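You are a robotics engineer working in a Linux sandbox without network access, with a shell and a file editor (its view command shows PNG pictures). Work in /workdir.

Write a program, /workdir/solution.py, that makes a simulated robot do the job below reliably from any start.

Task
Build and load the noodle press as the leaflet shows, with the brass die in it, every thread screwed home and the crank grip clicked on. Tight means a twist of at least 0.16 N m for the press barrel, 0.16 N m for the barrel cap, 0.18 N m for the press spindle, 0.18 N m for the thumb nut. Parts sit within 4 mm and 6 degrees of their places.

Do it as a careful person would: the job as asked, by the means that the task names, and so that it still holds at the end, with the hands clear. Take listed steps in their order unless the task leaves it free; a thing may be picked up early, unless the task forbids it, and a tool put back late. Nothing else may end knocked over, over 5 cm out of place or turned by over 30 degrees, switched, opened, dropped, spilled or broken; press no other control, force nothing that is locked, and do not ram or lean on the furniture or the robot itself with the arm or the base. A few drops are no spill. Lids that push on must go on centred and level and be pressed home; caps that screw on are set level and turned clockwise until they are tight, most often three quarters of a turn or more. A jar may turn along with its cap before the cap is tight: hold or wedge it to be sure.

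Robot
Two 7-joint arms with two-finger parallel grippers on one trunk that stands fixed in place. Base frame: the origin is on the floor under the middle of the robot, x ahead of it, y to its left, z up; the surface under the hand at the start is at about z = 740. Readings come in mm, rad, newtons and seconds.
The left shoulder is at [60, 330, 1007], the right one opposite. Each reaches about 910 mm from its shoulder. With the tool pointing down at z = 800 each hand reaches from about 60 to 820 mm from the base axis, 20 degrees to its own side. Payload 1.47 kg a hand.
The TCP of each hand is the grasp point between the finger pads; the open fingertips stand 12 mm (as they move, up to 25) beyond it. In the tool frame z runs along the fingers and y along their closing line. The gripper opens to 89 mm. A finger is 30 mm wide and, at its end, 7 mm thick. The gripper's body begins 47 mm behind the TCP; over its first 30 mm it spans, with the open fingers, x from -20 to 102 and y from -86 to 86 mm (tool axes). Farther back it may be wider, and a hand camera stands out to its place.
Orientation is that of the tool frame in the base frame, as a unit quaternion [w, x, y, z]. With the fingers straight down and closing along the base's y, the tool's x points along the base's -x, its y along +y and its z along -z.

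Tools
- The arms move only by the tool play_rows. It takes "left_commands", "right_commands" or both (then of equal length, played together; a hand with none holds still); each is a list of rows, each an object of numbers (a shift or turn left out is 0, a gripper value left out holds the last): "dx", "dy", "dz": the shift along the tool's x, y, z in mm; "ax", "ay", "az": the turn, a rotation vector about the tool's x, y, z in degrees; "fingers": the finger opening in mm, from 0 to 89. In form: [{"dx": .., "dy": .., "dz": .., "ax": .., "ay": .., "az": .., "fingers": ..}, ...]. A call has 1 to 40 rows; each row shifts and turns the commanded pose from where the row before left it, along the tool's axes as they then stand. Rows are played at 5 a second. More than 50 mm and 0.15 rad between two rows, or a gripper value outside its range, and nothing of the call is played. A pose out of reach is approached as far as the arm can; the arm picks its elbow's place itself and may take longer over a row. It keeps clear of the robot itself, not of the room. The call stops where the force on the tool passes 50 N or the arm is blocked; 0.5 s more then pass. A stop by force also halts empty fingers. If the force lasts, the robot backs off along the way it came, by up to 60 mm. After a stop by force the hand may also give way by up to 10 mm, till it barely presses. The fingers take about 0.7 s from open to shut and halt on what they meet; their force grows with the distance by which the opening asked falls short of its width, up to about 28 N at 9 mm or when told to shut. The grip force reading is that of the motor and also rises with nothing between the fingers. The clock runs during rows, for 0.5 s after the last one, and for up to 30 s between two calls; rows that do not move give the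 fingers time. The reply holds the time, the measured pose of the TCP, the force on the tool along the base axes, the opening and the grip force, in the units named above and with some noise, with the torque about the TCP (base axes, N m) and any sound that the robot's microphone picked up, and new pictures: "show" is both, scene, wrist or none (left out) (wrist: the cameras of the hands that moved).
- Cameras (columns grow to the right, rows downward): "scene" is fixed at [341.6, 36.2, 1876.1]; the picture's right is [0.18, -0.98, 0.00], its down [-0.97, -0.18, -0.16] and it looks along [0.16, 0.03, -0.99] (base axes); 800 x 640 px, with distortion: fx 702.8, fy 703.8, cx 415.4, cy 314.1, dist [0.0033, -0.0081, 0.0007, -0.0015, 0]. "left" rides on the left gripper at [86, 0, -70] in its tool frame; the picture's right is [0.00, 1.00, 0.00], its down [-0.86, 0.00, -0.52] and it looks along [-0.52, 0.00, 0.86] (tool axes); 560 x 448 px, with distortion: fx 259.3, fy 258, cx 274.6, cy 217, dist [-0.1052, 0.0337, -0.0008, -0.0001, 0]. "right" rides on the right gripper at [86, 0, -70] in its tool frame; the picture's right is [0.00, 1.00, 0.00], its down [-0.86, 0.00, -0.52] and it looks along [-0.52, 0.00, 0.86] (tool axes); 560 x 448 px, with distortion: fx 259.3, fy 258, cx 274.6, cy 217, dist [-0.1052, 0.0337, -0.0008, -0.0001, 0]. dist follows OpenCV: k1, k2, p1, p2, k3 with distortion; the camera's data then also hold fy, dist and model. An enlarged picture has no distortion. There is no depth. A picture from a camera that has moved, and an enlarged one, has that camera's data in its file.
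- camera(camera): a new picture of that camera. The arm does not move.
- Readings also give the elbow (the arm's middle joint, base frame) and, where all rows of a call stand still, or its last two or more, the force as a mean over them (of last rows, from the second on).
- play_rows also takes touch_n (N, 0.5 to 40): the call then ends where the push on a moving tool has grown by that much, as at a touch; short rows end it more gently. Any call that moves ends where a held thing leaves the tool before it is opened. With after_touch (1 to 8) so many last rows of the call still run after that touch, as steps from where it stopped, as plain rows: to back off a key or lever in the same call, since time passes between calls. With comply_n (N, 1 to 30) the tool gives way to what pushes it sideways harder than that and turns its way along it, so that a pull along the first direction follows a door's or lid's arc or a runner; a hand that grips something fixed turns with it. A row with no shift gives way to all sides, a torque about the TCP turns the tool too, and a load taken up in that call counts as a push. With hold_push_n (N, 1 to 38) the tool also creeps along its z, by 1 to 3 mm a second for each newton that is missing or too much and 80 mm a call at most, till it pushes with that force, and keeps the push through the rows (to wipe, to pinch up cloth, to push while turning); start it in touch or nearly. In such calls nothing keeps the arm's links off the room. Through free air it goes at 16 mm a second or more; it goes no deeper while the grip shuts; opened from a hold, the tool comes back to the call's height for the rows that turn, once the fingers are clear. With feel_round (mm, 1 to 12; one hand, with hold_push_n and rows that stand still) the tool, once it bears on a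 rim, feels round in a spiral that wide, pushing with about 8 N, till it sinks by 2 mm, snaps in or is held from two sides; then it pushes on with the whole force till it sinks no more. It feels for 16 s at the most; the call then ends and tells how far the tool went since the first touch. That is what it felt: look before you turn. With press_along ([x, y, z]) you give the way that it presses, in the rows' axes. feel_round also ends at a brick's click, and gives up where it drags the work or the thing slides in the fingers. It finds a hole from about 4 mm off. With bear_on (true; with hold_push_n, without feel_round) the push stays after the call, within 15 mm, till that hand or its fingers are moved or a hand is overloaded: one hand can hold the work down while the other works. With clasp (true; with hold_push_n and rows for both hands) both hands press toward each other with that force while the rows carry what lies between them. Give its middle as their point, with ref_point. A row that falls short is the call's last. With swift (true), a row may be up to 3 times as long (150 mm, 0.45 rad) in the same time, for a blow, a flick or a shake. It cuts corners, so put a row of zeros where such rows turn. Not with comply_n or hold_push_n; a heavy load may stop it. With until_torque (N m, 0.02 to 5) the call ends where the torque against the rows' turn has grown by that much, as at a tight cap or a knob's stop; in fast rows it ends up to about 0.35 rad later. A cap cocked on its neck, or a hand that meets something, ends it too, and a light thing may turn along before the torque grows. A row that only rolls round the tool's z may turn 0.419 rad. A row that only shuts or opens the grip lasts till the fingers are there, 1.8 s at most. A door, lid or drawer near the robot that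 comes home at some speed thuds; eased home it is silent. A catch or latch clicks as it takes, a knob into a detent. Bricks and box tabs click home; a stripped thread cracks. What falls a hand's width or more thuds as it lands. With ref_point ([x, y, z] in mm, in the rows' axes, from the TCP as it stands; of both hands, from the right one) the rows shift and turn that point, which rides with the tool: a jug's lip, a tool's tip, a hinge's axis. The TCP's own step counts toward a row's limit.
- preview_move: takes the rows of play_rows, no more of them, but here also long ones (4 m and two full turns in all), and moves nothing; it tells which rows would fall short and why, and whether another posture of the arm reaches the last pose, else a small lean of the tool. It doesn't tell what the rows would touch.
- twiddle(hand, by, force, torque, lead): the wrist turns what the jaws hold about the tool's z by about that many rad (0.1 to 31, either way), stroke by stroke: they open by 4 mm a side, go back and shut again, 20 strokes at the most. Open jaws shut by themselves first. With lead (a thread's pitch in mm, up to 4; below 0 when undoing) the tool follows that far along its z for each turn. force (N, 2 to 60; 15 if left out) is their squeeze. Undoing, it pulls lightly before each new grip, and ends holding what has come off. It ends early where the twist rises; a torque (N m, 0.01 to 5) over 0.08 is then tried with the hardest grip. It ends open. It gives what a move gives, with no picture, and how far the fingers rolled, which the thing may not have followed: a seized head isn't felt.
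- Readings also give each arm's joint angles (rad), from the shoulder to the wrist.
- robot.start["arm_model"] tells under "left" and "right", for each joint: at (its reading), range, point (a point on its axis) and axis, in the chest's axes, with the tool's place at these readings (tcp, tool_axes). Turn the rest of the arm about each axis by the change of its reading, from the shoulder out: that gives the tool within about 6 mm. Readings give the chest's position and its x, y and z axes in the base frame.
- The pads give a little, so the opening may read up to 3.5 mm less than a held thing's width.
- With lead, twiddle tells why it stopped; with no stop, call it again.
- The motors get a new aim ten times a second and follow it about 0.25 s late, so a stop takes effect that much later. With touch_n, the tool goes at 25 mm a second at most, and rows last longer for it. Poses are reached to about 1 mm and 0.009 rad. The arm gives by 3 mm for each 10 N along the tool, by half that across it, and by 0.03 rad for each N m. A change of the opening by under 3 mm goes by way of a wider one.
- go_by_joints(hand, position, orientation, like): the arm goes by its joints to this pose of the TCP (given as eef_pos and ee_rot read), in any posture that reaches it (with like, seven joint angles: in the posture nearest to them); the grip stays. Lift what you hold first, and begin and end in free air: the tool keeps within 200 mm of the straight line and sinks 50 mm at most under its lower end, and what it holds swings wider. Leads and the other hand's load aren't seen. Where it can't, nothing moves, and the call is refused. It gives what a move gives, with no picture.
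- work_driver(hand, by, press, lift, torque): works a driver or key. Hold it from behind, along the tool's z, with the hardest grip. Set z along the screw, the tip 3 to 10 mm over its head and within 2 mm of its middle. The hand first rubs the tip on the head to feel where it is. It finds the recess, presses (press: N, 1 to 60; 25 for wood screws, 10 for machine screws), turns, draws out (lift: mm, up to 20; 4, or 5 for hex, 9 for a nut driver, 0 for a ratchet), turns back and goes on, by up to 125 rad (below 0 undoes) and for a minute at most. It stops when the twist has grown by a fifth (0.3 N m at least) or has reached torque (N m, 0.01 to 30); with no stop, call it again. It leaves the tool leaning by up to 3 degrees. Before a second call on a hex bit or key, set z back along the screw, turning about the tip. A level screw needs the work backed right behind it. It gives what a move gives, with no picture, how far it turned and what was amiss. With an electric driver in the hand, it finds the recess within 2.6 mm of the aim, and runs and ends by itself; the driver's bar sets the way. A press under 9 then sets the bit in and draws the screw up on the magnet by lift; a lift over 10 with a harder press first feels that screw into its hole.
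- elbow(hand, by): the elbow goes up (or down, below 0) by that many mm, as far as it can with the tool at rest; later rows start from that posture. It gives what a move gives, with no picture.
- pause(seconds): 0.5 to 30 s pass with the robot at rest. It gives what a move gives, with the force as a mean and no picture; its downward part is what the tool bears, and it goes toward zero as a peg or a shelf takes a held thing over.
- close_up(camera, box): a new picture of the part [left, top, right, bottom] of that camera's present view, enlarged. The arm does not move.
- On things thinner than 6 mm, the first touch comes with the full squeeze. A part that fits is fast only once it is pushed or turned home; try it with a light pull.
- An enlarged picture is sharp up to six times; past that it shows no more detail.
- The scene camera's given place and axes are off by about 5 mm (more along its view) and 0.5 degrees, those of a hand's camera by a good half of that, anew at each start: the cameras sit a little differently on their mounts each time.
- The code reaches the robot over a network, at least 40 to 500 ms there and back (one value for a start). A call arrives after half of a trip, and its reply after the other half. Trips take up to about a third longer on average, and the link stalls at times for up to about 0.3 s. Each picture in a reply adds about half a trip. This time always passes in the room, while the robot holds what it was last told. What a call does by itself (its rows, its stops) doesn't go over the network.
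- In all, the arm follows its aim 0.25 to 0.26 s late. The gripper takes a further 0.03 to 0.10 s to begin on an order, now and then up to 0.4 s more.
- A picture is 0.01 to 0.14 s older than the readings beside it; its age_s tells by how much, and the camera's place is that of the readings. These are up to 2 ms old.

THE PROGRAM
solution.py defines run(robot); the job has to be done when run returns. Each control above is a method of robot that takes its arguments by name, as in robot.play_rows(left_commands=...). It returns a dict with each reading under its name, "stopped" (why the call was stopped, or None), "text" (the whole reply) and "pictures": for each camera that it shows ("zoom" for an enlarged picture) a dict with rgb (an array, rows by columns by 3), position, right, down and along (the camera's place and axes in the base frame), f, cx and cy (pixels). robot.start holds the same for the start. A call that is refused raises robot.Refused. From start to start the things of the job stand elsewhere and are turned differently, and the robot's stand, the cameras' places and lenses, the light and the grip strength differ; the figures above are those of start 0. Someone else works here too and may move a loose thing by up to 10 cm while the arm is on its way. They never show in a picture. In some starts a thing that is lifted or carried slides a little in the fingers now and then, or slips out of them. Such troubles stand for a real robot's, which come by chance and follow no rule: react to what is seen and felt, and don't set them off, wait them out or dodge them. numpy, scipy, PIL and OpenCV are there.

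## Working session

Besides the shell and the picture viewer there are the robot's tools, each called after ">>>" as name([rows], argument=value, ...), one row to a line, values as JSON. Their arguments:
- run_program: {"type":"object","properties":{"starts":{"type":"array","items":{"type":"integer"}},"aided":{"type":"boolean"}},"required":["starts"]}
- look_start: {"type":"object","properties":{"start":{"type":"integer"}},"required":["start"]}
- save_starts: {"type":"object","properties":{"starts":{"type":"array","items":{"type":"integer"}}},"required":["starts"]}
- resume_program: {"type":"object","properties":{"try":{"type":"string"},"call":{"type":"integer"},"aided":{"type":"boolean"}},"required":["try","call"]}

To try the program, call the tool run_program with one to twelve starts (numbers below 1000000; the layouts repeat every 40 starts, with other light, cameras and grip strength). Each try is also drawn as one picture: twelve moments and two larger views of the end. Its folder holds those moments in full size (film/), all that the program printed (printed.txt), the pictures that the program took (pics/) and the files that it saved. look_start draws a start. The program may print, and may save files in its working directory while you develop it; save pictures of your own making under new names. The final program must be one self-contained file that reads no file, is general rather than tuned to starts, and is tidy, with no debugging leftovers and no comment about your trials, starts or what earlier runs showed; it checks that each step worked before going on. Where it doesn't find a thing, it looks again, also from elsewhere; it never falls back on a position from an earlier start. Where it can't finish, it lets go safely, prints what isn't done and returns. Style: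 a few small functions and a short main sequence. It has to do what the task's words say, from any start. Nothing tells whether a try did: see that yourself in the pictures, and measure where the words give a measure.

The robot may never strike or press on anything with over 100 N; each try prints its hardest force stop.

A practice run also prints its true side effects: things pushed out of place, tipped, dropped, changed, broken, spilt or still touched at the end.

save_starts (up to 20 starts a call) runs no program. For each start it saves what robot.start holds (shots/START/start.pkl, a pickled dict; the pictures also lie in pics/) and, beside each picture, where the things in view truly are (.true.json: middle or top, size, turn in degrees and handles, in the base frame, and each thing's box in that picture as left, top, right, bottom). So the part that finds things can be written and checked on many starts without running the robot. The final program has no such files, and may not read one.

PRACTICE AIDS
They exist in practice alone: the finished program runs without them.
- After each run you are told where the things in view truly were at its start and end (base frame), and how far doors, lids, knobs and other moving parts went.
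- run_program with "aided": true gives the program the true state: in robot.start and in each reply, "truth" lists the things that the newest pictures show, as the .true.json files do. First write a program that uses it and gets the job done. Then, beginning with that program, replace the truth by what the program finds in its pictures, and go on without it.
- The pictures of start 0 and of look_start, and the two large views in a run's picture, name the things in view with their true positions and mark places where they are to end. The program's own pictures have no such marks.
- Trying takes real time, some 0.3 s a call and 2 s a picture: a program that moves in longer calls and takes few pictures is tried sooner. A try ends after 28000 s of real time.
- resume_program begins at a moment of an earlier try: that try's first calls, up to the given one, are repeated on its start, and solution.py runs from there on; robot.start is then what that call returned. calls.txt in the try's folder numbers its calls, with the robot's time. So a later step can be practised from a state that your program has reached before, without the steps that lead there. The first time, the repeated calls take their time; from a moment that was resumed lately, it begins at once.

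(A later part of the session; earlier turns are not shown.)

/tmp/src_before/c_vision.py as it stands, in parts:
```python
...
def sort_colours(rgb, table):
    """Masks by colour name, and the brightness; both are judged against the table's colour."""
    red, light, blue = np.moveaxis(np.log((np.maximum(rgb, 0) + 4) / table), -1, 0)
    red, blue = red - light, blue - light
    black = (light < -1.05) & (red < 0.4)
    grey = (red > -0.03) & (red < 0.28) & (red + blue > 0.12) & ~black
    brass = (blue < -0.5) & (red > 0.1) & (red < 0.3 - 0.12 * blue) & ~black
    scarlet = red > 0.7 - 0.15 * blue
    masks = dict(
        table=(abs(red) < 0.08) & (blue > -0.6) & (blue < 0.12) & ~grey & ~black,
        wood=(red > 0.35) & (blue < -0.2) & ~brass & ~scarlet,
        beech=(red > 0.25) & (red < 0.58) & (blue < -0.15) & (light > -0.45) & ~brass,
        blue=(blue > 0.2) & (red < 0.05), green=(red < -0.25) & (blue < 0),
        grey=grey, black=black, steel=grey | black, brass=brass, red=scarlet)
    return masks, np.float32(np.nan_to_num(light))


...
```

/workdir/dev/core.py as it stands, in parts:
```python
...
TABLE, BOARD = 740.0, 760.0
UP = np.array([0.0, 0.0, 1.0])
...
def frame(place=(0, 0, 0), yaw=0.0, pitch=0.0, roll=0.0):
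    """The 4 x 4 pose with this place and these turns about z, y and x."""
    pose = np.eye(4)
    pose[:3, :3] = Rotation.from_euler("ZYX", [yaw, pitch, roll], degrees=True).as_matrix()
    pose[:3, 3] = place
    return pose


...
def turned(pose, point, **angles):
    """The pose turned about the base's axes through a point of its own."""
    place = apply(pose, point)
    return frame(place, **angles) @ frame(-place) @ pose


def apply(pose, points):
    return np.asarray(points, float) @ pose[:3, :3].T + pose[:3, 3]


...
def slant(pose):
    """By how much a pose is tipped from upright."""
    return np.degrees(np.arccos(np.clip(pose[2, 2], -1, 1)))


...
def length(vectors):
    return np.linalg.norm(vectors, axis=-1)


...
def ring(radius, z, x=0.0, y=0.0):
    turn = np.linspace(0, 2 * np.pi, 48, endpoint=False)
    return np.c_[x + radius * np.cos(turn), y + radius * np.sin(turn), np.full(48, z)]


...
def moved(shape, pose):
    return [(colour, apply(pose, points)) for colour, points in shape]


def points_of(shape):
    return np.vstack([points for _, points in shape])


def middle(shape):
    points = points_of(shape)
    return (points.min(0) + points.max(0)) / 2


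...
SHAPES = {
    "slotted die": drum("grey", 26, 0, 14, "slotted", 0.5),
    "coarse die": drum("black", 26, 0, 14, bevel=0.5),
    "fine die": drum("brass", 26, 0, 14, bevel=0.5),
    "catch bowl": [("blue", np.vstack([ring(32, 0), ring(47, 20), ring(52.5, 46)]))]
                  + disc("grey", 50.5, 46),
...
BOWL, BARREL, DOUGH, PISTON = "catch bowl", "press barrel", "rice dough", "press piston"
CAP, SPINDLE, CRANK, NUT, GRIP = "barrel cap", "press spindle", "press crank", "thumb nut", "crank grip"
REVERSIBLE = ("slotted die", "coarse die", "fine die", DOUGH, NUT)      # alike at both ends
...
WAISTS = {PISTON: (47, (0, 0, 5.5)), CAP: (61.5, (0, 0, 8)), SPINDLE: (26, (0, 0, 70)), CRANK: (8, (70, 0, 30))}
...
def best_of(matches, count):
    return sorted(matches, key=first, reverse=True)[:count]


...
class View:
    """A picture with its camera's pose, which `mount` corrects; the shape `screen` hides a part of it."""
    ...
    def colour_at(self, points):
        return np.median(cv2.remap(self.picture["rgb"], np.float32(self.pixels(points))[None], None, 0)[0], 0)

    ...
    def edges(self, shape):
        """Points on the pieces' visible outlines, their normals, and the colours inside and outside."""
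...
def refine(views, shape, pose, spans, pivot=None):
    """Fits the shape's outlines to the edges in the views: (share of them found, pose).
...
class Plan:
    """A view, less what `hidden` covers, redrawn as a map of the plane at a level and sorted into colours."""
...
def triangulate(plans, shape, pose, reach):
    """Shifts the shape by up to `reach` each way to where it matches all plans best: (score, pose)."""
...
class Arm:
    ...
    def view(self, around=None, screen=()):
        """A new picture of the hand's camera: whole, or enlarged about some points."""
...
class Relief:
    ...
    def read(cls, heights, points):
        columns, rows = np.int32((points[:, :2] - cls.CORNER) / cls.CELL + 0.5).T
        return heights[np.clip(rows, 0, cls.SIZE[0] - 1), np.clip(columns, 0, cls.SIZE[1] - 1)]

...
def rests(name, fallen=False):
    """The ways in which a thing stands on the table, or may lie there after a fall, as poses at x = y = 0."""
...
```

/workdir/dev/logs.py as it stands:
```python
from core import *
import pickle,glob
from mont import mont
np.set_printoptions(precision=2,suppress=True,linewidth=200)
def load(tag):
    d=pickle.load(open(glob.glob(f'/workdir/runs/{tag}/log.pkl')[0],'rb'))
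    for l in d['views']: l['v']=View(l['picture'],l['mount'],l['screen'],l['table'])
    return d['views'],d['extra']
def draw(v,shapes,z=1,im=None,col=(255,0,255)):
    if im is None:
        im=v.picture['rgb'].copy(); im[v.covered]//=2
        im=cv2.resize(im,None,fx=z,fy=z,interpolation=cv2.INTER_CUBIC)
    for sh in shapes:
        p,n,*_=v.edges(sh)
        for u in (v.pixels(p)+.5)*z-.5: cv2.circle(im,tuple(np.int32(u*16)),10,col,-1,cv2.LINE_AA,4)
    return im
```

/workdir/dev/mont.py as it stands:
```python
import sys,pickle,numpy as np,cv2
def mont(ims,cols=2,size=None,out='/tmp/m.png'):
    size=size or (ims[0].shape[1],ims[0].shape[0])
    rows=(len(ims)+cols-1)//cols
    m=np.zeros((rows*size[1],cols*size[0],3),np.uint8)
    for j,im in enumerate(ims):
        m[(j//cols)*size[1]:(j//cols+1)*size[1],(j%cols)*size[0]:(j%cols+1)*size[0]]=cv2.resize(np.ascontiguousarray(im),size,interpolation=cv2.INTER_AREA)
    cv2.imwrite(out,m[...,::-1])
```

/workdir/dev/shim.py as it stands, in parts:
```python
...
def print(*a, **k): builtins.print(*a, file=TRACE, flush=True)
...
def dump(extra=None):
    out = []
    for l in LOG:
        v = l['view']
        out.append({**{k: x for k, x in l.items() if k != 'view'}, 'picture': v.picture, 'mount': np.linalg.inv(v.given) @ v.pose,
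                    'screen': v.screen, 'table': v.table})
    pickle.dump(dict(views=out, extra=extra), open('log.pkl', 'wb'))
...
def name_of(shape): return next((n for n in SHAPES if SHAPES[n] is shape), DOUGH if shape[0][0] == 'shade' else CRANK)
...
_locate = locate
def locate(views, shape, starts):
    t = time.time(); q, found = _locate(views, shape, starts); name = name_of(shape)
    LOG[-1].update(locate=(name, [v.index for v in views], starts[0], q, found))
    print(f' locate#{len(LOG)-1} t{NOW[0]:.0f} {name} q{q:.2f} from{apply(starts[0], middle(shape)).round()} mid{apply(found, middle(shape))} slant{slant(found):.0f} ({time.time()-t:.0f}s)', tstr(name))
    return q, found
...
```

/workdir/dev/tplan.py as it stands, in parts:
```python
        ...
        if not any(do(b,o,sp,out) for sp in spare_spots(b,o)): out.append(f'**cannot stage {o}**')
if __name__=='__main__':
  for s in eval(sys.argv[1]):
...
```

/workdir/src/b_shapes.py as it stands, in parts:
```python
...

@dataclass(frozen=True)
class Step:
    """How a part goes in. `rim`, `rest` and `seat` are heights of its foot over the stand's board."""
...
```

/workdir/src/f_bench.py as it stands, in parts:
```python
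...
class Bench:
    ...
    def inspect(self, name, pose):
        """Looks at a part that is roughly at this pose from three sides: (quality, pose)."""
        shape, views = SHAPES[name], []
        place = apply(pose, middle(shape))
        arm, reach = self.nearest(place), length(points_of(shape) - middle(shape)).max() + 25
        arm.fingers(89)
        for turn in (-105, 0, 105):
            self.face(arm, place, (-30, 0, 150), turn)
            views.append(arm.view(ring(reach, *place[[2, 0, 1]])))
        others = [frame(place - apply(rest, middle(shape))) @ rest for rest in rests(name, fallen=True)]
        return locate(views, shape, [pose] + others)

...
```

View /tmp/v.png

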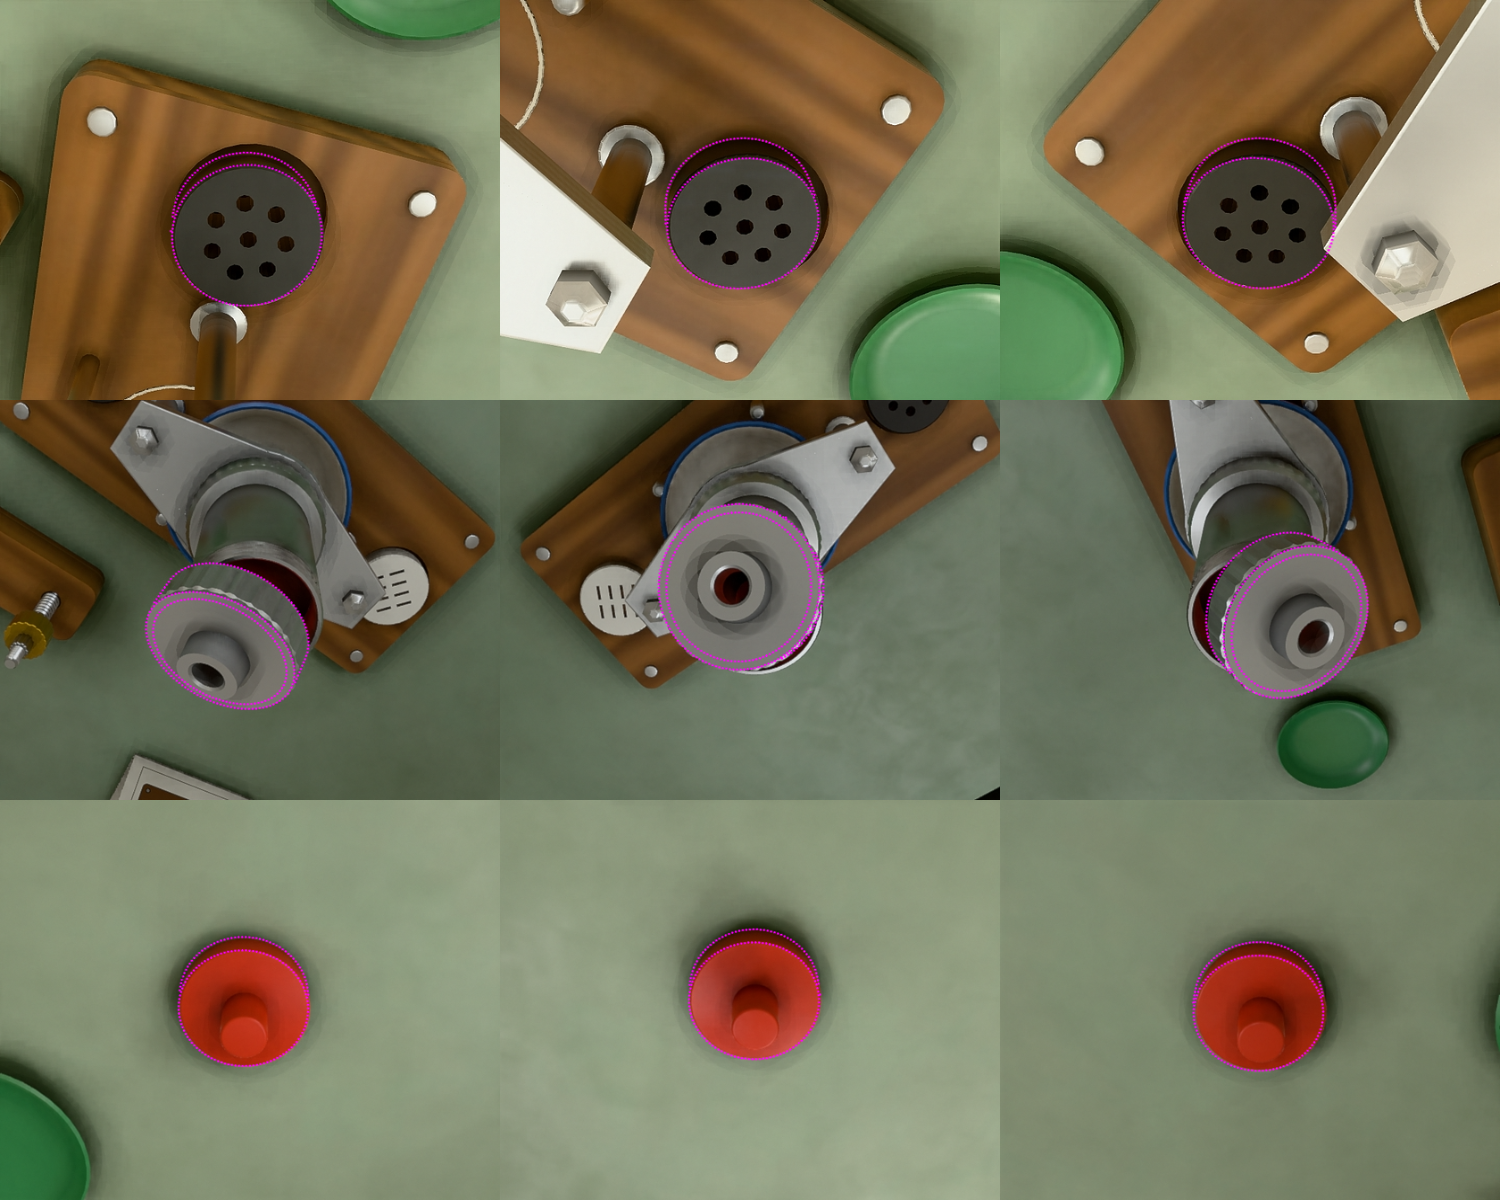

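```bash
cd /workdir/dev; cat > cases.py <<'EOF'
"""collects all locate cases with truth into /tmp/cases/*.pkl"""
import sys,os
from logs import *
os.makedirs('cases',exist_ok=True)
for tag in sys.argv[1:]:
    try: L,_=load(tag)
    except Exception as e: print(tag,e); continue
    seen=[]
    for i,l in enumerate(L):
        if 'locate' in l:
            name,idx,st,q,found=l['locate']; t=l['truth'].get(name)
            if not t: continue
            start=apply(st,middle(SHAPES[name])); key=(name,tuple(np.round(start/15)),t['tilt'])
            if key in seen: continue
            seen.append(key)
            pickle.dump(dict(name=name,views=[{k:L[j][k] for k in('picture','mount','screen','table')} for j in idx],start=st,q=q,found=found,truth=t,poses=l['poses']),open(f'cases/{tag}_{i}.pkl','wb'))
EOF
python cases.py $(cd ../runs; ls -d 02[6-9]_start*) ; ls cases | wc -l; du -sh cases
cat > tloc.py <<'EOF'
import sys,time
from logs import *
def case(f):
    c=pickle.load(open(f,'rb')); c['views']=[View(v['picture'],v['mount'],v['screen'],v['table']) for v in c['views']]; return c
def cands(c):
    name=c['name']; shape=SHAPES[name]; views=c['views']; centre=middle(shape); place=apply(c['start'],centre)
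    starts=[c['start']]+[frame(place - apply(rest, centre)) @ rest for rest in rests(name, fallen=True)]
    plans = [Plan(view, level=apply(starts[0], centre)[2]) for view in views]
    found = [triangulate(plans, shape, pose, 30) for pose in starts]
    for step, count in ((20, 5), (20, 5), (10, 4), (10, 4), (5, 3), (5, 3)):
        turns = [{}] + [{axis: by} for axis in ("yaw", "pitch", "roll") for by in (-step, step)]
        found = [max((triangulate(plans, shape, turned(pose, centre, **turn), 10) for turn in turns), key=first) for _, pose in best_of(found, count)]
    waist=WAISTS.get(name,(0,centre))[1]
    flip=frame(2*np.array([0,0,waist[2]]),roll=180)
    if name in (CAP,PISTON,GRIP,BOWL): found+=[triangulate(plans,shape,pose@flip,3) for _,pose in best_of(found,2)]
    out=[]
    for score,pose in found:
        q,pose=refine(views, shape, pose, (2, 2, 2, 4, 4, 4), frame(apply(pose, centre)))
        n=sum(len(v.edges(moved(shape,pose))[0]) for v in views)
        out.append((score,q,n,pose))
    return out
def right(c,pose):
    t=c['truth']; s=slant(pose); name=c['name']; ds=abs(s-t['tilt'])
    if name in REVERSIBLE: ds=min(ds,abs(180-s-t['tilt']))
    return length(apply(pose,middle(SHAPES[name]))-t['centre'])<6 and ds<8
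if __name__=='__main__':
    k,n=map(int,sys.argv[1:3]); res={}
    for f in sorted(glob.glob('cases/*.pkl'))[k::n]:
        c=case(f); out=cands(c); res[f]=out
        near=length(apply(c['start'],middle(SHAPES[c['name']]))-c['truth']['centre'])<40
        print(f[6:-4],c['name'],'tilt',c['truth']['tilt'],'near' if near else 'FAR',' | '.join(f"{'*' if right(c,p) else ''}s{s:.2f} q{q:.2f} n{n} {slant(p):.0f} lo{apply(p,points_of(SHAPES[c['name']]))[:,2].min():.0f}" for s,q,n,p in out),flush=True)
    pickle.dump(res,open(f'/tmp/loc{k}.pkl','wb'))
EOF
export OMP_NUM_THREADS=1; time (python tloc.py 0 2 > /tmp/l0.txt & python tloc.py 1 2 > /tmp/l1.txt; wait); sort /tmp/l0.txt /tmp/l1.txt | cut -c1-230
```

```text
026_start42 Ran out of input
028_start41 list index out of range
028_start46 list index out of range
028_start81 list index out of range
47
101M	cases
027_start1_19 slotted die tilt 0 near *s0.81 q0.67 n555 179 lo739 | *s0.81 q0.67 n555 178 lo739 | *s0.75 q0.56 n558 1 lo740
027_start1_57 barrel cap tilt 0 near *s0.79 q0.54 n919 0 lo740 | *s0.79 q0.54 n919 0 lo740 | s0.72 q0.41 n942 180 lo729 | s0.72 q0.41 n942 180 lo729 | s0.72 q0.41 n942 180 lo729
027_start1_68 press spindle tilt 0 near *s0.57 q0.41 n407 0 lo748 | *s0.57 q0.40 n409 0 lo748 | s0.35 q0.28 n418 178 lo782
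027_start1_76 press spindle tilt 0 near *s0.54 q0.44 n481 0 lo961 | *s0.53 q0.44 n480 0 lo961 | s0.32 q0.30 n507 178 lo996
027_start46_48 barrel cap tilt 0 near *s0.79 q0.61 n911 0 lo740 | *s0.79 q0.61 n911 0 lo740 | s0.67 q0.44 n933 180 lo728 | s0.68 q0.44 n935 180 lo728 | s0.68 q0.44 n935 180 lo728
028_start4_27 catch bowl tilt 0 near *s0.88 q0.48 n1119 1 lo740 | *s0.87 q0.48 n1119 1 lo740 | s0.58 q0.27 n1067 15 lo721 | s0.12 q0.12 n536 178 lo745 | s0.13 q0.13 n536 178 lo745
028_start5_35 press crank tilt 0 near *s0.67 q0.44 n640 2 lo739 | *s0.63 q0.43 n638 1 lo740 | *s0.58 q0.42 n639 3 lo740
029_start42_118 press piston tilt 0 near *s0.83 q0.63 n677 0 lo741 | *s0.83 q0.63 n677 0 lo741 | s0.81 q0.67 n476 180 lo721 | s0.81 q0.66 n477 180 lo721 | s0.81 q0.66 n477 180 lo721
029_start42_145 press piston tilt 129 near *s0.77 q0.59 n511 130 lo739 | *s0.77 q0.59 n511 130 lo739 | *s0.75 q0.60 n507 130 lo739 | s0.58 q0.39 n638 50 lo740 | s0.58 q0.39 n638 50 lo740
029_start42_47 press piston tilt 0 near s0.84 q0.57 n483 180 lo721 | *s0.83 q0.56 n687 1 lo741 | *s0.83 q0.56 n695 1 lo741 | *s0.84 q0.56 n692 1 lo741 | s0.82 q0.58 n482 180 lo721
029_start42_54 press piston tilt 129 near *s0.76 q0.54 n513 130 lo739 | *s0.76 q0.54 n513 130 lo739 | *s0.74 q0.54 n512 130 lo739 | s0.57 q0.38 n631 55 lo739 | s0.57 q0.38 n631 55 lo739
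029_start42_62 press piston tilt 0 near s0.84 q0.70 n476 180 lo721 | *s0.83 q0.66 n685 0 lo741 | *s0.83 q0.66 n686 0 lo741 | *s0.83 q0.66 n682 0 lo741 | s0.81 q0.70 n481 180 lo721
029_start42_77 press piston tilt 129 near *s0.77 q0.56 n510 131 lo739 | *s0.76 q0.56 n514 131 lo739 | *s0.76 q0.56 n514 131 lo739 | s0.59 q0.38 n633 54 lo739 | s0.59 q0.38 n633 54 lo739
029_start42_84 press piston tilt 0 near *s0.83 q0.67 n682 0 lo741 | *s0.83 q0.67 n686 0 lo741 | s0.83 q0.71 n479 180 lo721 | *s0.83 q0.67 n684 0 lo741 | s0.82 q0.71 n478 180 lo721
029_start42_91 press piston tilt 129 near *s0.77 q0.57 n509 130 lo739 | *s0.76 q0.56 n505 130 lo739 | *s0.75 q0.57 n508 130 lo739 | s0.57 q0.36 n619 55 lo739 | s0.56 q0.36 n620 55 lo739
029_start49_23 coarse die tilt 0 near *s0.85 q0.55 n563 2 lo739 | *s0.85 q0.56 n560 2 lo739 | *s0.81 q0.55 n564 178 lo739
029_start49_34 catch bowl tilt 0 near *s0.83 q0.47 n1123 1 lo741 | *s0.83 q0.47 n1123 1 lo741 | s0.56 q0.25 n1070 15 lo721 | s0.12 q0.09 n533 178 lo744 | s0.12 q0.09 n533 178 lo744
029_start49_64 barrel cap tilt 0 near *s0.76 q0.58 n910 0 lo740 | *s0.76 q0.58 n909 0 lo740 | s0.69 q0.44 n930 180 lo728 | s0.69 q0.44 n929 180 lo728 | s0.69 q0.44 n930 180 lo728
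029_start54_27 catch bowl tilt 0 near *s0.88 q0.47 n1110 2 lo740 | *s0.88 q0.47 n1110 1 lo740 | s0.59 q0.26 n1049 17 lo719 | s0.12 q0.09 n528 179 lo745 | s0.12 q0.10 n530 176 lo743
029_start54_57 barrel cap tilt 0 near *s0.80 q0.52 n909 0 lo740 | *s0.80 q0.53 n911 0 lo740 | s0.69 q0.33 n916 176 lo722 | s0.71 q0.41 n934 180 lo728 | s0.71 q0.40 n932 180 lo728
029_start59_34 fine die tilt 0 near *s0.89 q0.62 n539 2 lo739 | *s0.89 q0.63 n541 1 lo739 | *s0.83 q0.62 n538 179 lo739
029_start80_19 slotted die tilt 0 near *s0.70 q0.56 n561 178 lo739 | *s0.70 q0.56 n561 178 lo739 | *s0.64 q0.47 n556 2 lo739
029_start80_36 coarse die tilt 174 near *s0.14 q0.28 n564 7 lo754 | *s0.14 q0.28 n558 7 lo754 | *s0.14 q0.28 n560 173 lo754
029_start80_41 coarse die tilt 174 near *s0.14 q0.29 n527 7 lo755 | *s0.13 q0.29 n527 173 lo755 | s0.12 q0.21 n512 34 lo745
029_start80_47 coarse die tilt 174 FAR s0.20 q0.10 n444 73 lo728 | s0.20 q0.10 n444 106 lo728 | s0.20 q0.14 n391 105 lo714
029_start80_51 coarse die tilt 174 FAR s0.17 q0.14 n442 83 lo725 | s0.17 q0.13 n401 99 lo722 | s0.17 q0.12 n397 99 lo722
029_start80_61 coarse die tilt 174 near *s0.15 q0.28 n522 5 lo755 | *s0.14 q0.29 n524 173 lo755 | s0.13 q0.22 n475 155 lo750
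029_start87_19 slotted die tilt 0 FAR s0.18 q0.26 n446 72 lo764 | s0.16 q0.22 n521 74 lo775 | s0.16 q0.16 n472 107 lo768
029_start87_22 slotted die tilt 0 near *s0.73 q0.63 n555 178 lo739 | *s0.70 q0.53 n558 1 lo740 | *s0.70 q0.53 n559 1 lo740
029_start87_41 fine die tilt 180 FAR s0.23 q0.29 n549 6 lo838 | s0.23 q0.29 n546 6 lo838 | s0.22 q0.29 n546 174 lo838
029_start92_122 press piston tilt 0 near s0.83 q0.69 n484 180 lo721 | *s0.83 q0.67 n690 1 lo741 | *s0.83 q0.67 n690 1 lo741 | *s0.83 q0.67 n688 1 lo741 | s0.81 q0.68 n486 180 lo721
029_start92_129 press piston tilt 129 near *s0.77 q0.58 n513 130 lo739 | *s0.77 q0.57 n511 130 lo739 | *s0.76 q0.58 n510 130 lo739 | s0.58 q0.36 n644 53 lo739 | s0.59 q0.38 n650 50 lo740
029_start92_19 slotted die tilt 0 near *s0.72 q0.50 n556 179 lo739 | *s0.71 q0.52 n553 178 lo739 | s0.67 q0.40 n536 15 lo735
029_start92_54 press piston tilt 0 near *s0.83 q0.65 n666 1 lo740 | *s0.83 q0.65 n665 1 lo741 | s0.82 q0.67 n466 178 lo721 | s0.81 q0.66 n463 179 lo721 | s0.81 q0.67 n465 179 lo721
029_start92_61 press piston tilt 129 near *s0.77 q0.55 n510 130 lo739 | *s0.76 q0.55 n507 131 lo739 | *s0.76 q0.55 n507 131 lo739 | s0.61 q0.37 n648 49 lo740 | s0.60 q0.38 n649 49 lo740
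029_start92_68 press piston tilt 0 near *s0.83 q0.67 n682 0 lo741 | s0.83 q0.69 n474 180 lo721 | *s0.83 q0.66 n679 0 lo741 | s0.82 q0.70 n480 180 lo721 | *s0.83 q0.66 n684 0 lo741
029_start92_75 press piston tilt 129 near *s0.78 q0.53 n500 130 lo739 | *s0.78 q0.53 n500 130 lo739 | *s0.78 q0.52 n500 129 lo740 | s0.61 q0.36 n645 49 lo740 | s0.61 q0.36 n645 49 lo740
029_start96_19 slotted die tilt 0 FAR s0.43 q0.27 n443 91 lo734 | s0.43 q0.28 n451 90 lo739 | s0.42 q0.27 n445 91 lo735
029_start96_22 slotted die tilt 0 FAR s0.27 q0.17 n452 102 lo786 | s0.27 q0.15 n491 74 lo784 | s0.23 q0.17 n415 83 lo755
029_start96_25 slotted die tilt 0 near *s0.72 q0.61 n548 178 lo754 | *s0.72 q0.61 n551 178 lo754 | *s0.67 q0.51 n552 2 lo754
029_start96_38 catch bowl tilt 0 near *s0.83 q0.49 n1111 1 lo741 | *s0.83 q0.49 n1111 1 lo741 | s0.55 q0.27 n1071 12 lo725 | s0.09 q0.09 n529 177 lo743 | s0.09 q0.12 n526 177 lo741
029_start96_68 barrel cap tilt 26 FAR s0.29 q0.17 n539 95 lo726 | s0.26 q0.17 n564 95 lo735 | s0.25 q0.21 n555 86 lo747 | s0.24 q0.17 n577 86 lo732 | s0.20 q0.17 n550 85 lo731
029_start96_71 barrel cap tilt 26 FAR s0.37 q0.22 n602 86 lo737 | s0.36 q0.20 n623 86 lo736 | s0.35 q0.22 n588 91 lo711 | s0.31 q0.18 n642 94 lo736 | s0.32 q0.18 n660 94 lo735
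029_start96_74 barrel cap tilt 26 near s0.50 q0.48 n911 155 lo929 | s0.49 q0.48 n913 155 lo930 | s0.48 q0.31 n912 161 lo926 | *s0.59 q0.62 n886 25 lo932 | *s0.59 q0.62 n885 25 lo932
029_start96_80 barrel cap tilt 180 near *s0.81 q0.63 n964 180 lo740 | *s0.81 q0.63 n962 180 lo740 | *s0.81 q0.64 n964 180 lo740 | s0.61 q0.40 n941 1 lo752 | s0.62 q0.40 n942 0 lo752
029_start96_86 barrel cap tilt 180 near *s0.79 q0.73 n965 180 lo740 | *s0.78 q0.72 n970 180 lo740 | *s0.78 q0.72 n963 179 lo740 | s0.60 q0.49 n943 1 lo752 | s0.59 q0.49 n945 0 lo752
029_start96_92 barrel cap tilt 180 near *s0.79 q0.72 n961 180 lo740 | *s0.79 q0.72 n961 180 lo740 | *s0.78 q0.71 n962 180 lo740 | s0.60 q0.48 n935 0 lo752 | s0.60 q0.48 n938 0 lo752
real	3m5.001s
user	5m30.960s
sys	0m20.718s
```

```bash
cd /workdir/dev; cat > t_black.py <<'EOF'
from logs import *
import os
for d in sorted(glob.glob('/workdir/runs/02[7-9]_start*')):
    tag=os.path.basename(d)
    try: L,_=load(tag)
    except Exception: continue
    out=[]
    for i,l in enumerate(L):
        if l.get('name')=='coarse die' or ('locate' in l and l['locate'][0]=='coarse die' and i<42):
            v=l['v']; pose=l['found'] if 'found' in l else l['locate'][4]
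            if slant(pose)>90: continue
            c=v.colour_at(apply(pose,ring(21,14))); r,g,b=np.log((c+4)/v.table)
            out.append(f"{l['by'][-3][:4]} L{g:.2f} r{r-g:.2f} b{b-g:.2f} q{l.get('q',0):.2f}")
    print(tag,v.table.round(),' | '.join(out),flush=True)
EOF
python t_black.py
```

```text
027_start1 [124. 136. 109.] take L-0.83 r0.16 b0.13 q0.40 | chec L-1.36 r0.23 b-0.10 q0.41 | is_h L-0.88 r0.16 b0.09 q0.47
027_start12 [104. 114.  93.] take L-0.80 r0.13 b0.21 q0.39 | chec L-1.60 r0.32 b-0.13 q0.44 | is_h L-0.95 r0.17 b0.08 q0.45
027_start46 [119. 125. 101.] take L-1.30 r0.16 b0.14 q0.46 | chec L-1.69 r0.25 b0.02 q0.52 | is_h L-1.11 r0.14 b0.10 q0.43
027_start50 [109. 128. 105.] take L-1.01 r0.11 b0.07 q0.45
028_start3 [115. 131. 102.] take L-1.26 r0.14 b-0.06 q0.50 | chec L-1.70 r0.21 b-0.22 q0.53 | is_h L-1.00 r0.15 b0.07 q0.49
028_start4 [144. 150. 117.] take L-0.90 r0.13 b0.14 q0.46 | chec L-1.44 r0.23 b-0.08 q0.49 | is_h L-0.85 r0.16 b0.11 q0.50
028_start5 [127. 150. 124.] take L-1.26 r0.12 b0.04 q0.51 | chec L-1.64 r0.13 b-0.11 q0.43 | is_h L-0.97 r0.11 b0.09 q0.50
028_start50 [109. 128. 105.] take L-0.72 r0.12 b0.13 q0.40 | chec L-1.20 r0.16 b-0.09 q0.35 | is_h L-0.86 r0.10 b0.09 q0.52
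028_start52 [128. 142. 119.] take L-0.77 r0.07 b0.21 q0.44 | chec L-1.39 r0.13 b0.04 q0.37 | is_h L-0.98 r0.09 b0.11 q0.54
029_start42 [112. 123.  98.] take L-0.84 r0.13 b0.17 q0.37 | chec L-1.52 r0.26 b-0.05 q0.57 | is_h L-0.84 r0.14 b0.11 q0.46
029_start43 [132. 152. 125.] take L-1.35 r0.14 b0.09 q0.53 | chec L-1.69 r0.23 b-0.09 q0.47 | is_h L-1.05 r0.13 b0.12 q0.55
029_start45 [143. 154. 125.] take L-1.25 r0.15 b0.04 q0.53 | chec L-1.60 r0.22 b-0.13 q0.42 | is_h L-0.93 r0.14 b0.08 q0.50
029_start49 [124. 133. 101.] take L-1.39 r0.18 b-0.09 q0.53 | find L-1.36 r0.18 b-0.07 q0.00 | take L-0.78 r0.14 b0.13 q0.40 | chec L-1.67 r0.25 b-0.38 q0.48 | is_h L-1.09 r0.15 b0.04 q0.52
029_start54 [140. 151. 127.] take L-1.32 r0.17 b0.15 q0.48 | chec L-1.65 r0.22 b0.00 q0.46 | is_h L-1.13 r0.14 b0.13 q0.48
029_start55 [139. 150. 120.] take L-0.73 r0.14 b0.17 q0.42 | chec L-1.47 r0.22 b-0.06 q0.50 | is_h L-1.02 r0.16 b0.08 q0.44
029_start57 [123. 130. 104.] take L-1.28 r0.17 b0.07 q0.46 | chec L-1.78 r0.30 b-0.16 q0.56 | is_h L-1.08 r0.14 b0.10 q0.45
029_start59 [128. 130. 101.] take L-1.00 r0.19 b0.12 q0.56 | chec L-1.45 r0.25 b-0.07 q0.46 | is_h L-0.82 r0.16 b0.12 q0.45
029_start80 [114. 126.  97.] take L-1.13 r0.21 b-0.14 q0.61 | find L-0.70 r0.15 b0.02 q0.00 | find L-0.77 r0.16 b0.02 q0.00
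029_start87 [114. 120.  90.] take L-0.97 r0.18 b0.03 q0.40 | chec L-1.16 r0.21 b-0.12 q0.39 | is_h L-0.90 r0.17 b0.06 q0.42
029_start92 [136. 142. 116.] take L-0.91 r0.19 b0.10 q0.42 | chec L-1.59 r0.30 b-0.17 q0.46 | is_h L-1.24 r0.19 b0.09 q0.44
029_start96 [109. 119.  96.] take L-1.69 r0.24 b-0.04 q0.48 | chec L-1.64 r0.25 b-0.15 q0.50 | is_h L-1.09 r0.16 b0.07 q0.46
```

```bash
cd /workdir/dev; cat data.py; cat tdet2.py; cat t_s.py; ls ../shots | tr '\n' ' '
```

```text
import pickle,json,glob,numpy as np
def shots(s):
    d=pickle.load(open(f'/workdir/shots/{s}/start.pkl','rb'))
    out={}
    for cam,p in d['pictures'].items():
        t=json.load(open(glob.glob(f'/workdir/shots/{s}/pics/*{cam}.true.json')[0]))
        T=[v for v in t.values() if isinstance(v,list)][0]
        out[cam]=(p,{x['name']:x for x in T})
    return d,out
def layout(s):
    d,o=shots(s); T={}
    for c in o: T.update(o[c][1])
    return T
def pic(path):
    import cv2
    p=json.load(open(path.replace('.png','.json'))); p['rgb']=cv2.imread(path)[...,::-1].copy(); return p
"""detection on all overview pictures of logs + start pictures: good/bad scores"""
import sys,time,core
from logs import *
from data import *
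def rests(name):
    yaws = {"stand": (-8, 0, 8), "rack": range(0, 360, 15), "press crank": range(0, 360, 15)}.get(name, (0,))
    return [resting(SHAPES[name],frame(yaw=yaw),(0, 0, TABLE)) for yaw in yaws]
def pics():
    for t in (1,2,5,6,7,8,9,10):
        V,_=load(f'022_start{t}'); ls=[l for l in V if 'overviews' in l['by'] and l['picture']['rgb'].shape[1]==800]
        for l in ls[:1]+ls[1:][-1:]: yield f'L{t}',l['v'],l['truth']
    for s in (0,3,4,11,12,13,14,15,16,17,18,19):
        d,o=shots(s); yield f'S{s}',View(o['scene'][0]),layout(s)
TN={'saucer':'dough saucer','rack':'spindle rack'}
names=[n for n in SHAPES if n not in IN_RACK] if len(sys.argv)<2 else sys.argv[1:]
res={}
for tag,v,L in pics():
    t0=time.time(); plan=Plan(v)
    for n in names:
        sh=SHAPES[n]; t=L.get(TN.get(n,n))
        if n=='rack':
            sh=sh+[p for k in IN_RACK for p in moved(SHAPES[k],IN_RACK[k]) if p[1][:,2].max()>30]
            if 'press spindle' in L and 'crank grip' in L: t=dict(centre=(np.array(L['press spindle']['centre'])+L['crank grip']['centre'])/2,foot_top_z=[740])
        if n=='stand' and 'dough saucer' in L: t=dict(centre=np.array(L['dough saucer']['centre'])+[25,230,0],foot_top_z=[740])
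        if t is None or t['foot_top_z'][0]>745: res.setdefault(n,[]).append((tag,-.011,0,'')); continue
        f=plan.search(sh,rests(n))
        c=np.array(t['centre'][:2]); pos=lambda P: apply(P,middle(sh))[:2]
        good=max([a for a,P in f if length(pos(P)-c)<22]+[0])
        bad=max([(a,tuple(pos(P).round())) for a,P in f if length(pos(P)-c)>=35]+[(0,(0,0))])
        who=min(L,key=lambda k:length(np.array(L[k]['centre'][:2])-bad[1])); who=who if length(np.array(L[who]['centre'][:2])-bad[1])<45 else '?'
        res.setdefault(n,[]).append((tag,good,bad[0],who))
print(' '*16,' '.join(f'{r[0]:>3}' for r in res[names[0]]))
for n,v in res.items():
    print(f'{n:13}good',' '.join(f'{int(r[1]*99):2d} ' for r in v)); print(' '*13+'bad ',' '.join(f'{int(r[2]*99):2d}'+(' ?'[r[3]=='?']) for r in v))
from logs import *
ims=[]
for tag,i in (('022_start1',52),('022_start7',47)):
    V,P=load(tag)
    l=V[i]; v=l['v']; plan=Plan(v)
    print([(round(s,2),p[:2,3].round()) for s,p in plan.search(SHAPES['press barrel'],rests('press barrel'))], l['truth']['press barrel']['centre'])
    t=l['truth']['press barrel']['centre']; print('true',plan.slide(SHAPES['press barrel'],frame((t[0],t[1],740)),20)[0])
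    ims.append(draw(v,[moved(SHAPES[n],p) for n,p in P.items() if n in ('press barrel','stand')]))
mont(ims,2,(700,560))
0 1 10 11 12 13 14 15 16 17 18 19 2 3 4 5 6 7 8 9 
```

```bash
cd /workdir; export OMP_NUM_THREADS=1; (cd dev; python tdet2.py "coarse die"); python - <<'EOF'
def sub(path, old, new, count=1):
    s = open(path).read()
    assert s.count(old) == count, (path, old, s.count(old))
    open(path, 'w').write(s.replace(old, new))
sub('src/c_vision.py', "grey=grey, black=black, steel", "grey=grey, black=black | grey & (light < -0.62), steel")
s = open('src/c_vision.py').read()
s = s[:s.index('def locate(')] + '''def locate(views, name, starts):
    """Finds a part's place and attitude in views from several sides, from rough poses: (quality, pose)."""
    shape, centre = SHAPES[name], middle(SHAPES[name])
    plans = [Plan(view, level=apply(starts[0], centre)[2]) for view in views]
    found = [triangulate(plans, shape, pose, 30) for pose in starts]
    for step, count in ((20, 5), (20, 5), (10, 4), (10, 4), (5, 3), (5, 3)):
        turns = [{}] + [{axis: by} for axis in ("yaw", "pitch", "roll") for by in (-step, step)]
        found = [max((triangulate(plans, shape, turned(pose, centre, **turn), 10) for turn in turns), key=first)
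                 for _, pose in best_of(found, count)]
    found += [triangulate(plans, shape, flipped(name, pose), 3) for _, pose in best_of(found, 2)]
    fits = [(0.0, 0.0, starts[0])]
    for score, pose in found:
        quality, pose = refine(views, shape, pose, (2, 2, 2, 4, 4, 4), frame(apply(pose, centre)))
        outline = sum(len(view.edges(moved(shape, pose))[0]) for view in views)
        if apply(pose, points_of(shape))[:, 2].min() > TABLE - 5:
            fits.append((score * quality * outline, np.sqrt(score * quality), pose))
    return max(fits, key=first)[1:]
'''
open('src/c_vision.py','w').write(s)
sub('src/b_shapes.py', '''@dataclass(frozen=True)
class Step:''', '''def waist(name):
    return np.array(WAISTS[name][1], float) if name in WAISTS else middle(SHAPES[name])


def flipped(name, pose):
    """The pose with the part turned end over end about its waist."""
    return pose @ frame(2 * waist(name)[2] * UP, roll=180)


@dataclass(frozen=True)
class Step:''')
sub('src/f_bench.py', "return locate(views, shape, [pose] + others)", "return locate(views, name, [pose] + others)")
sub('dev/shim.py', '''def locate(views, shape, starts):
    t = time.time(); q, found = _locate(views, shape, starts); name = name_of(shape)''', '''def locate(views, name, starts):
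    t = time.time(); q, found = _locate(views, name, starts); shape = SHAPES[name]''')
EOF
bash dev/build.sh; cd dev; python tdet2.py "coarse die"
cat > tloc2.py <<'EOF'
from tloc import *
k,n=map(int,sys.argv[1:3])
for f in sorted(glob.glob('cases/*%s*.pkl'%(sys.argv[3] if len(sys.argv)>3 else '')))[k::n]:
    c=case(f); name=c['name']
    if len(sys.argv)>4 and sys.argv[4] not in name: continue
    centre=middle(SHAPES[name]); place=apply(c['start'],centre)
    q,p=locate(c['views'],name,[c['start']]+[frame(place - apply(rest, centre)) @ rest for rest in rests(name, fallen=True)])
    print(f[6:-4],name,'tilt',c['truth']['tilt'],'near' if length(place-c['truth']['centre'])<40 else 'FAR','OK' if right(c,p) else 'wrong',f'q{q:.2f} was {c["q"]:.2f} slant {slant(p):.0f}',apply(p,centre)-c['truth']['centre'],flush=True)
EOF
(python tloc2.py 0 2 "" "coarse" & python tloc2.py 1 2 "" coarse; wait) | sort
```

```text
                  L1  L1  L2  L2  L5  L5  L6  L6  L7  L7  L8  L8  L9  L9 L10  S0  S3  S4 S11 S12 S13 S14 S15 S16 S17 S18 S19
coarse die   good 83  -1  79  80  84  84  84  85  85  -1  82  -1  85  -1  82  84  85  82  84  80  84  77  86  69  86  86  71 
             bad  66   0  40? 40? 48? 47? 37  36  22?  0  22   0  50   0  26? 43  57? 55? 45  43? 35? 55? 46? 57? 62  37? 45?
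                  L1  L1  L2  L2  L5  L5  L6  L6  L7  L7  L8  L8  L9  L9 L10  S0  S3  S4 S11 S12 S13 S14 S15 S16 S17 S18 S19
coarse die   good 83  -1  83  83  84  84  84  85  85  -1  82  -1  85  -1  82  84  85  82  84  80  84  80  86  69  86  86  71 
             bad  67   0  56? 56? 59? 59? 48  49  54?  0  54   0  59   0  50? 44  57? 56? 50  51  58  58? 56  57? 63  49? 49?
029_start49_23 coarse die tilt 0 near OK q0.69 was 0.69 slant 2 [ 0.04  0.21 -0.15]
029_start80_36 coarse die tilt 174 near OK q0.41 was 0.20 slant 7 [ 0.07 -1.06 -0.61]
029_start80_41 coarse die tilt 174 near OK q0.48 was 0.20 slant 8 [ 0.   -1.29 -0.23]
029_start80_47 coarse die tilt 174 FAR wrong q0.00 was 0.17 slant 90 [77.09 58.76  1.  ]
029_start80_51 coarse die tilt 174 FAR wrong q0.00 was 0.15 slant 90 [77.09 26.91  1.  ]
029_start80_61 coarse die tilt 174 near OK q0.49 was 0.21 slant 8 [ 0.16 -1.14 -0.38]
```

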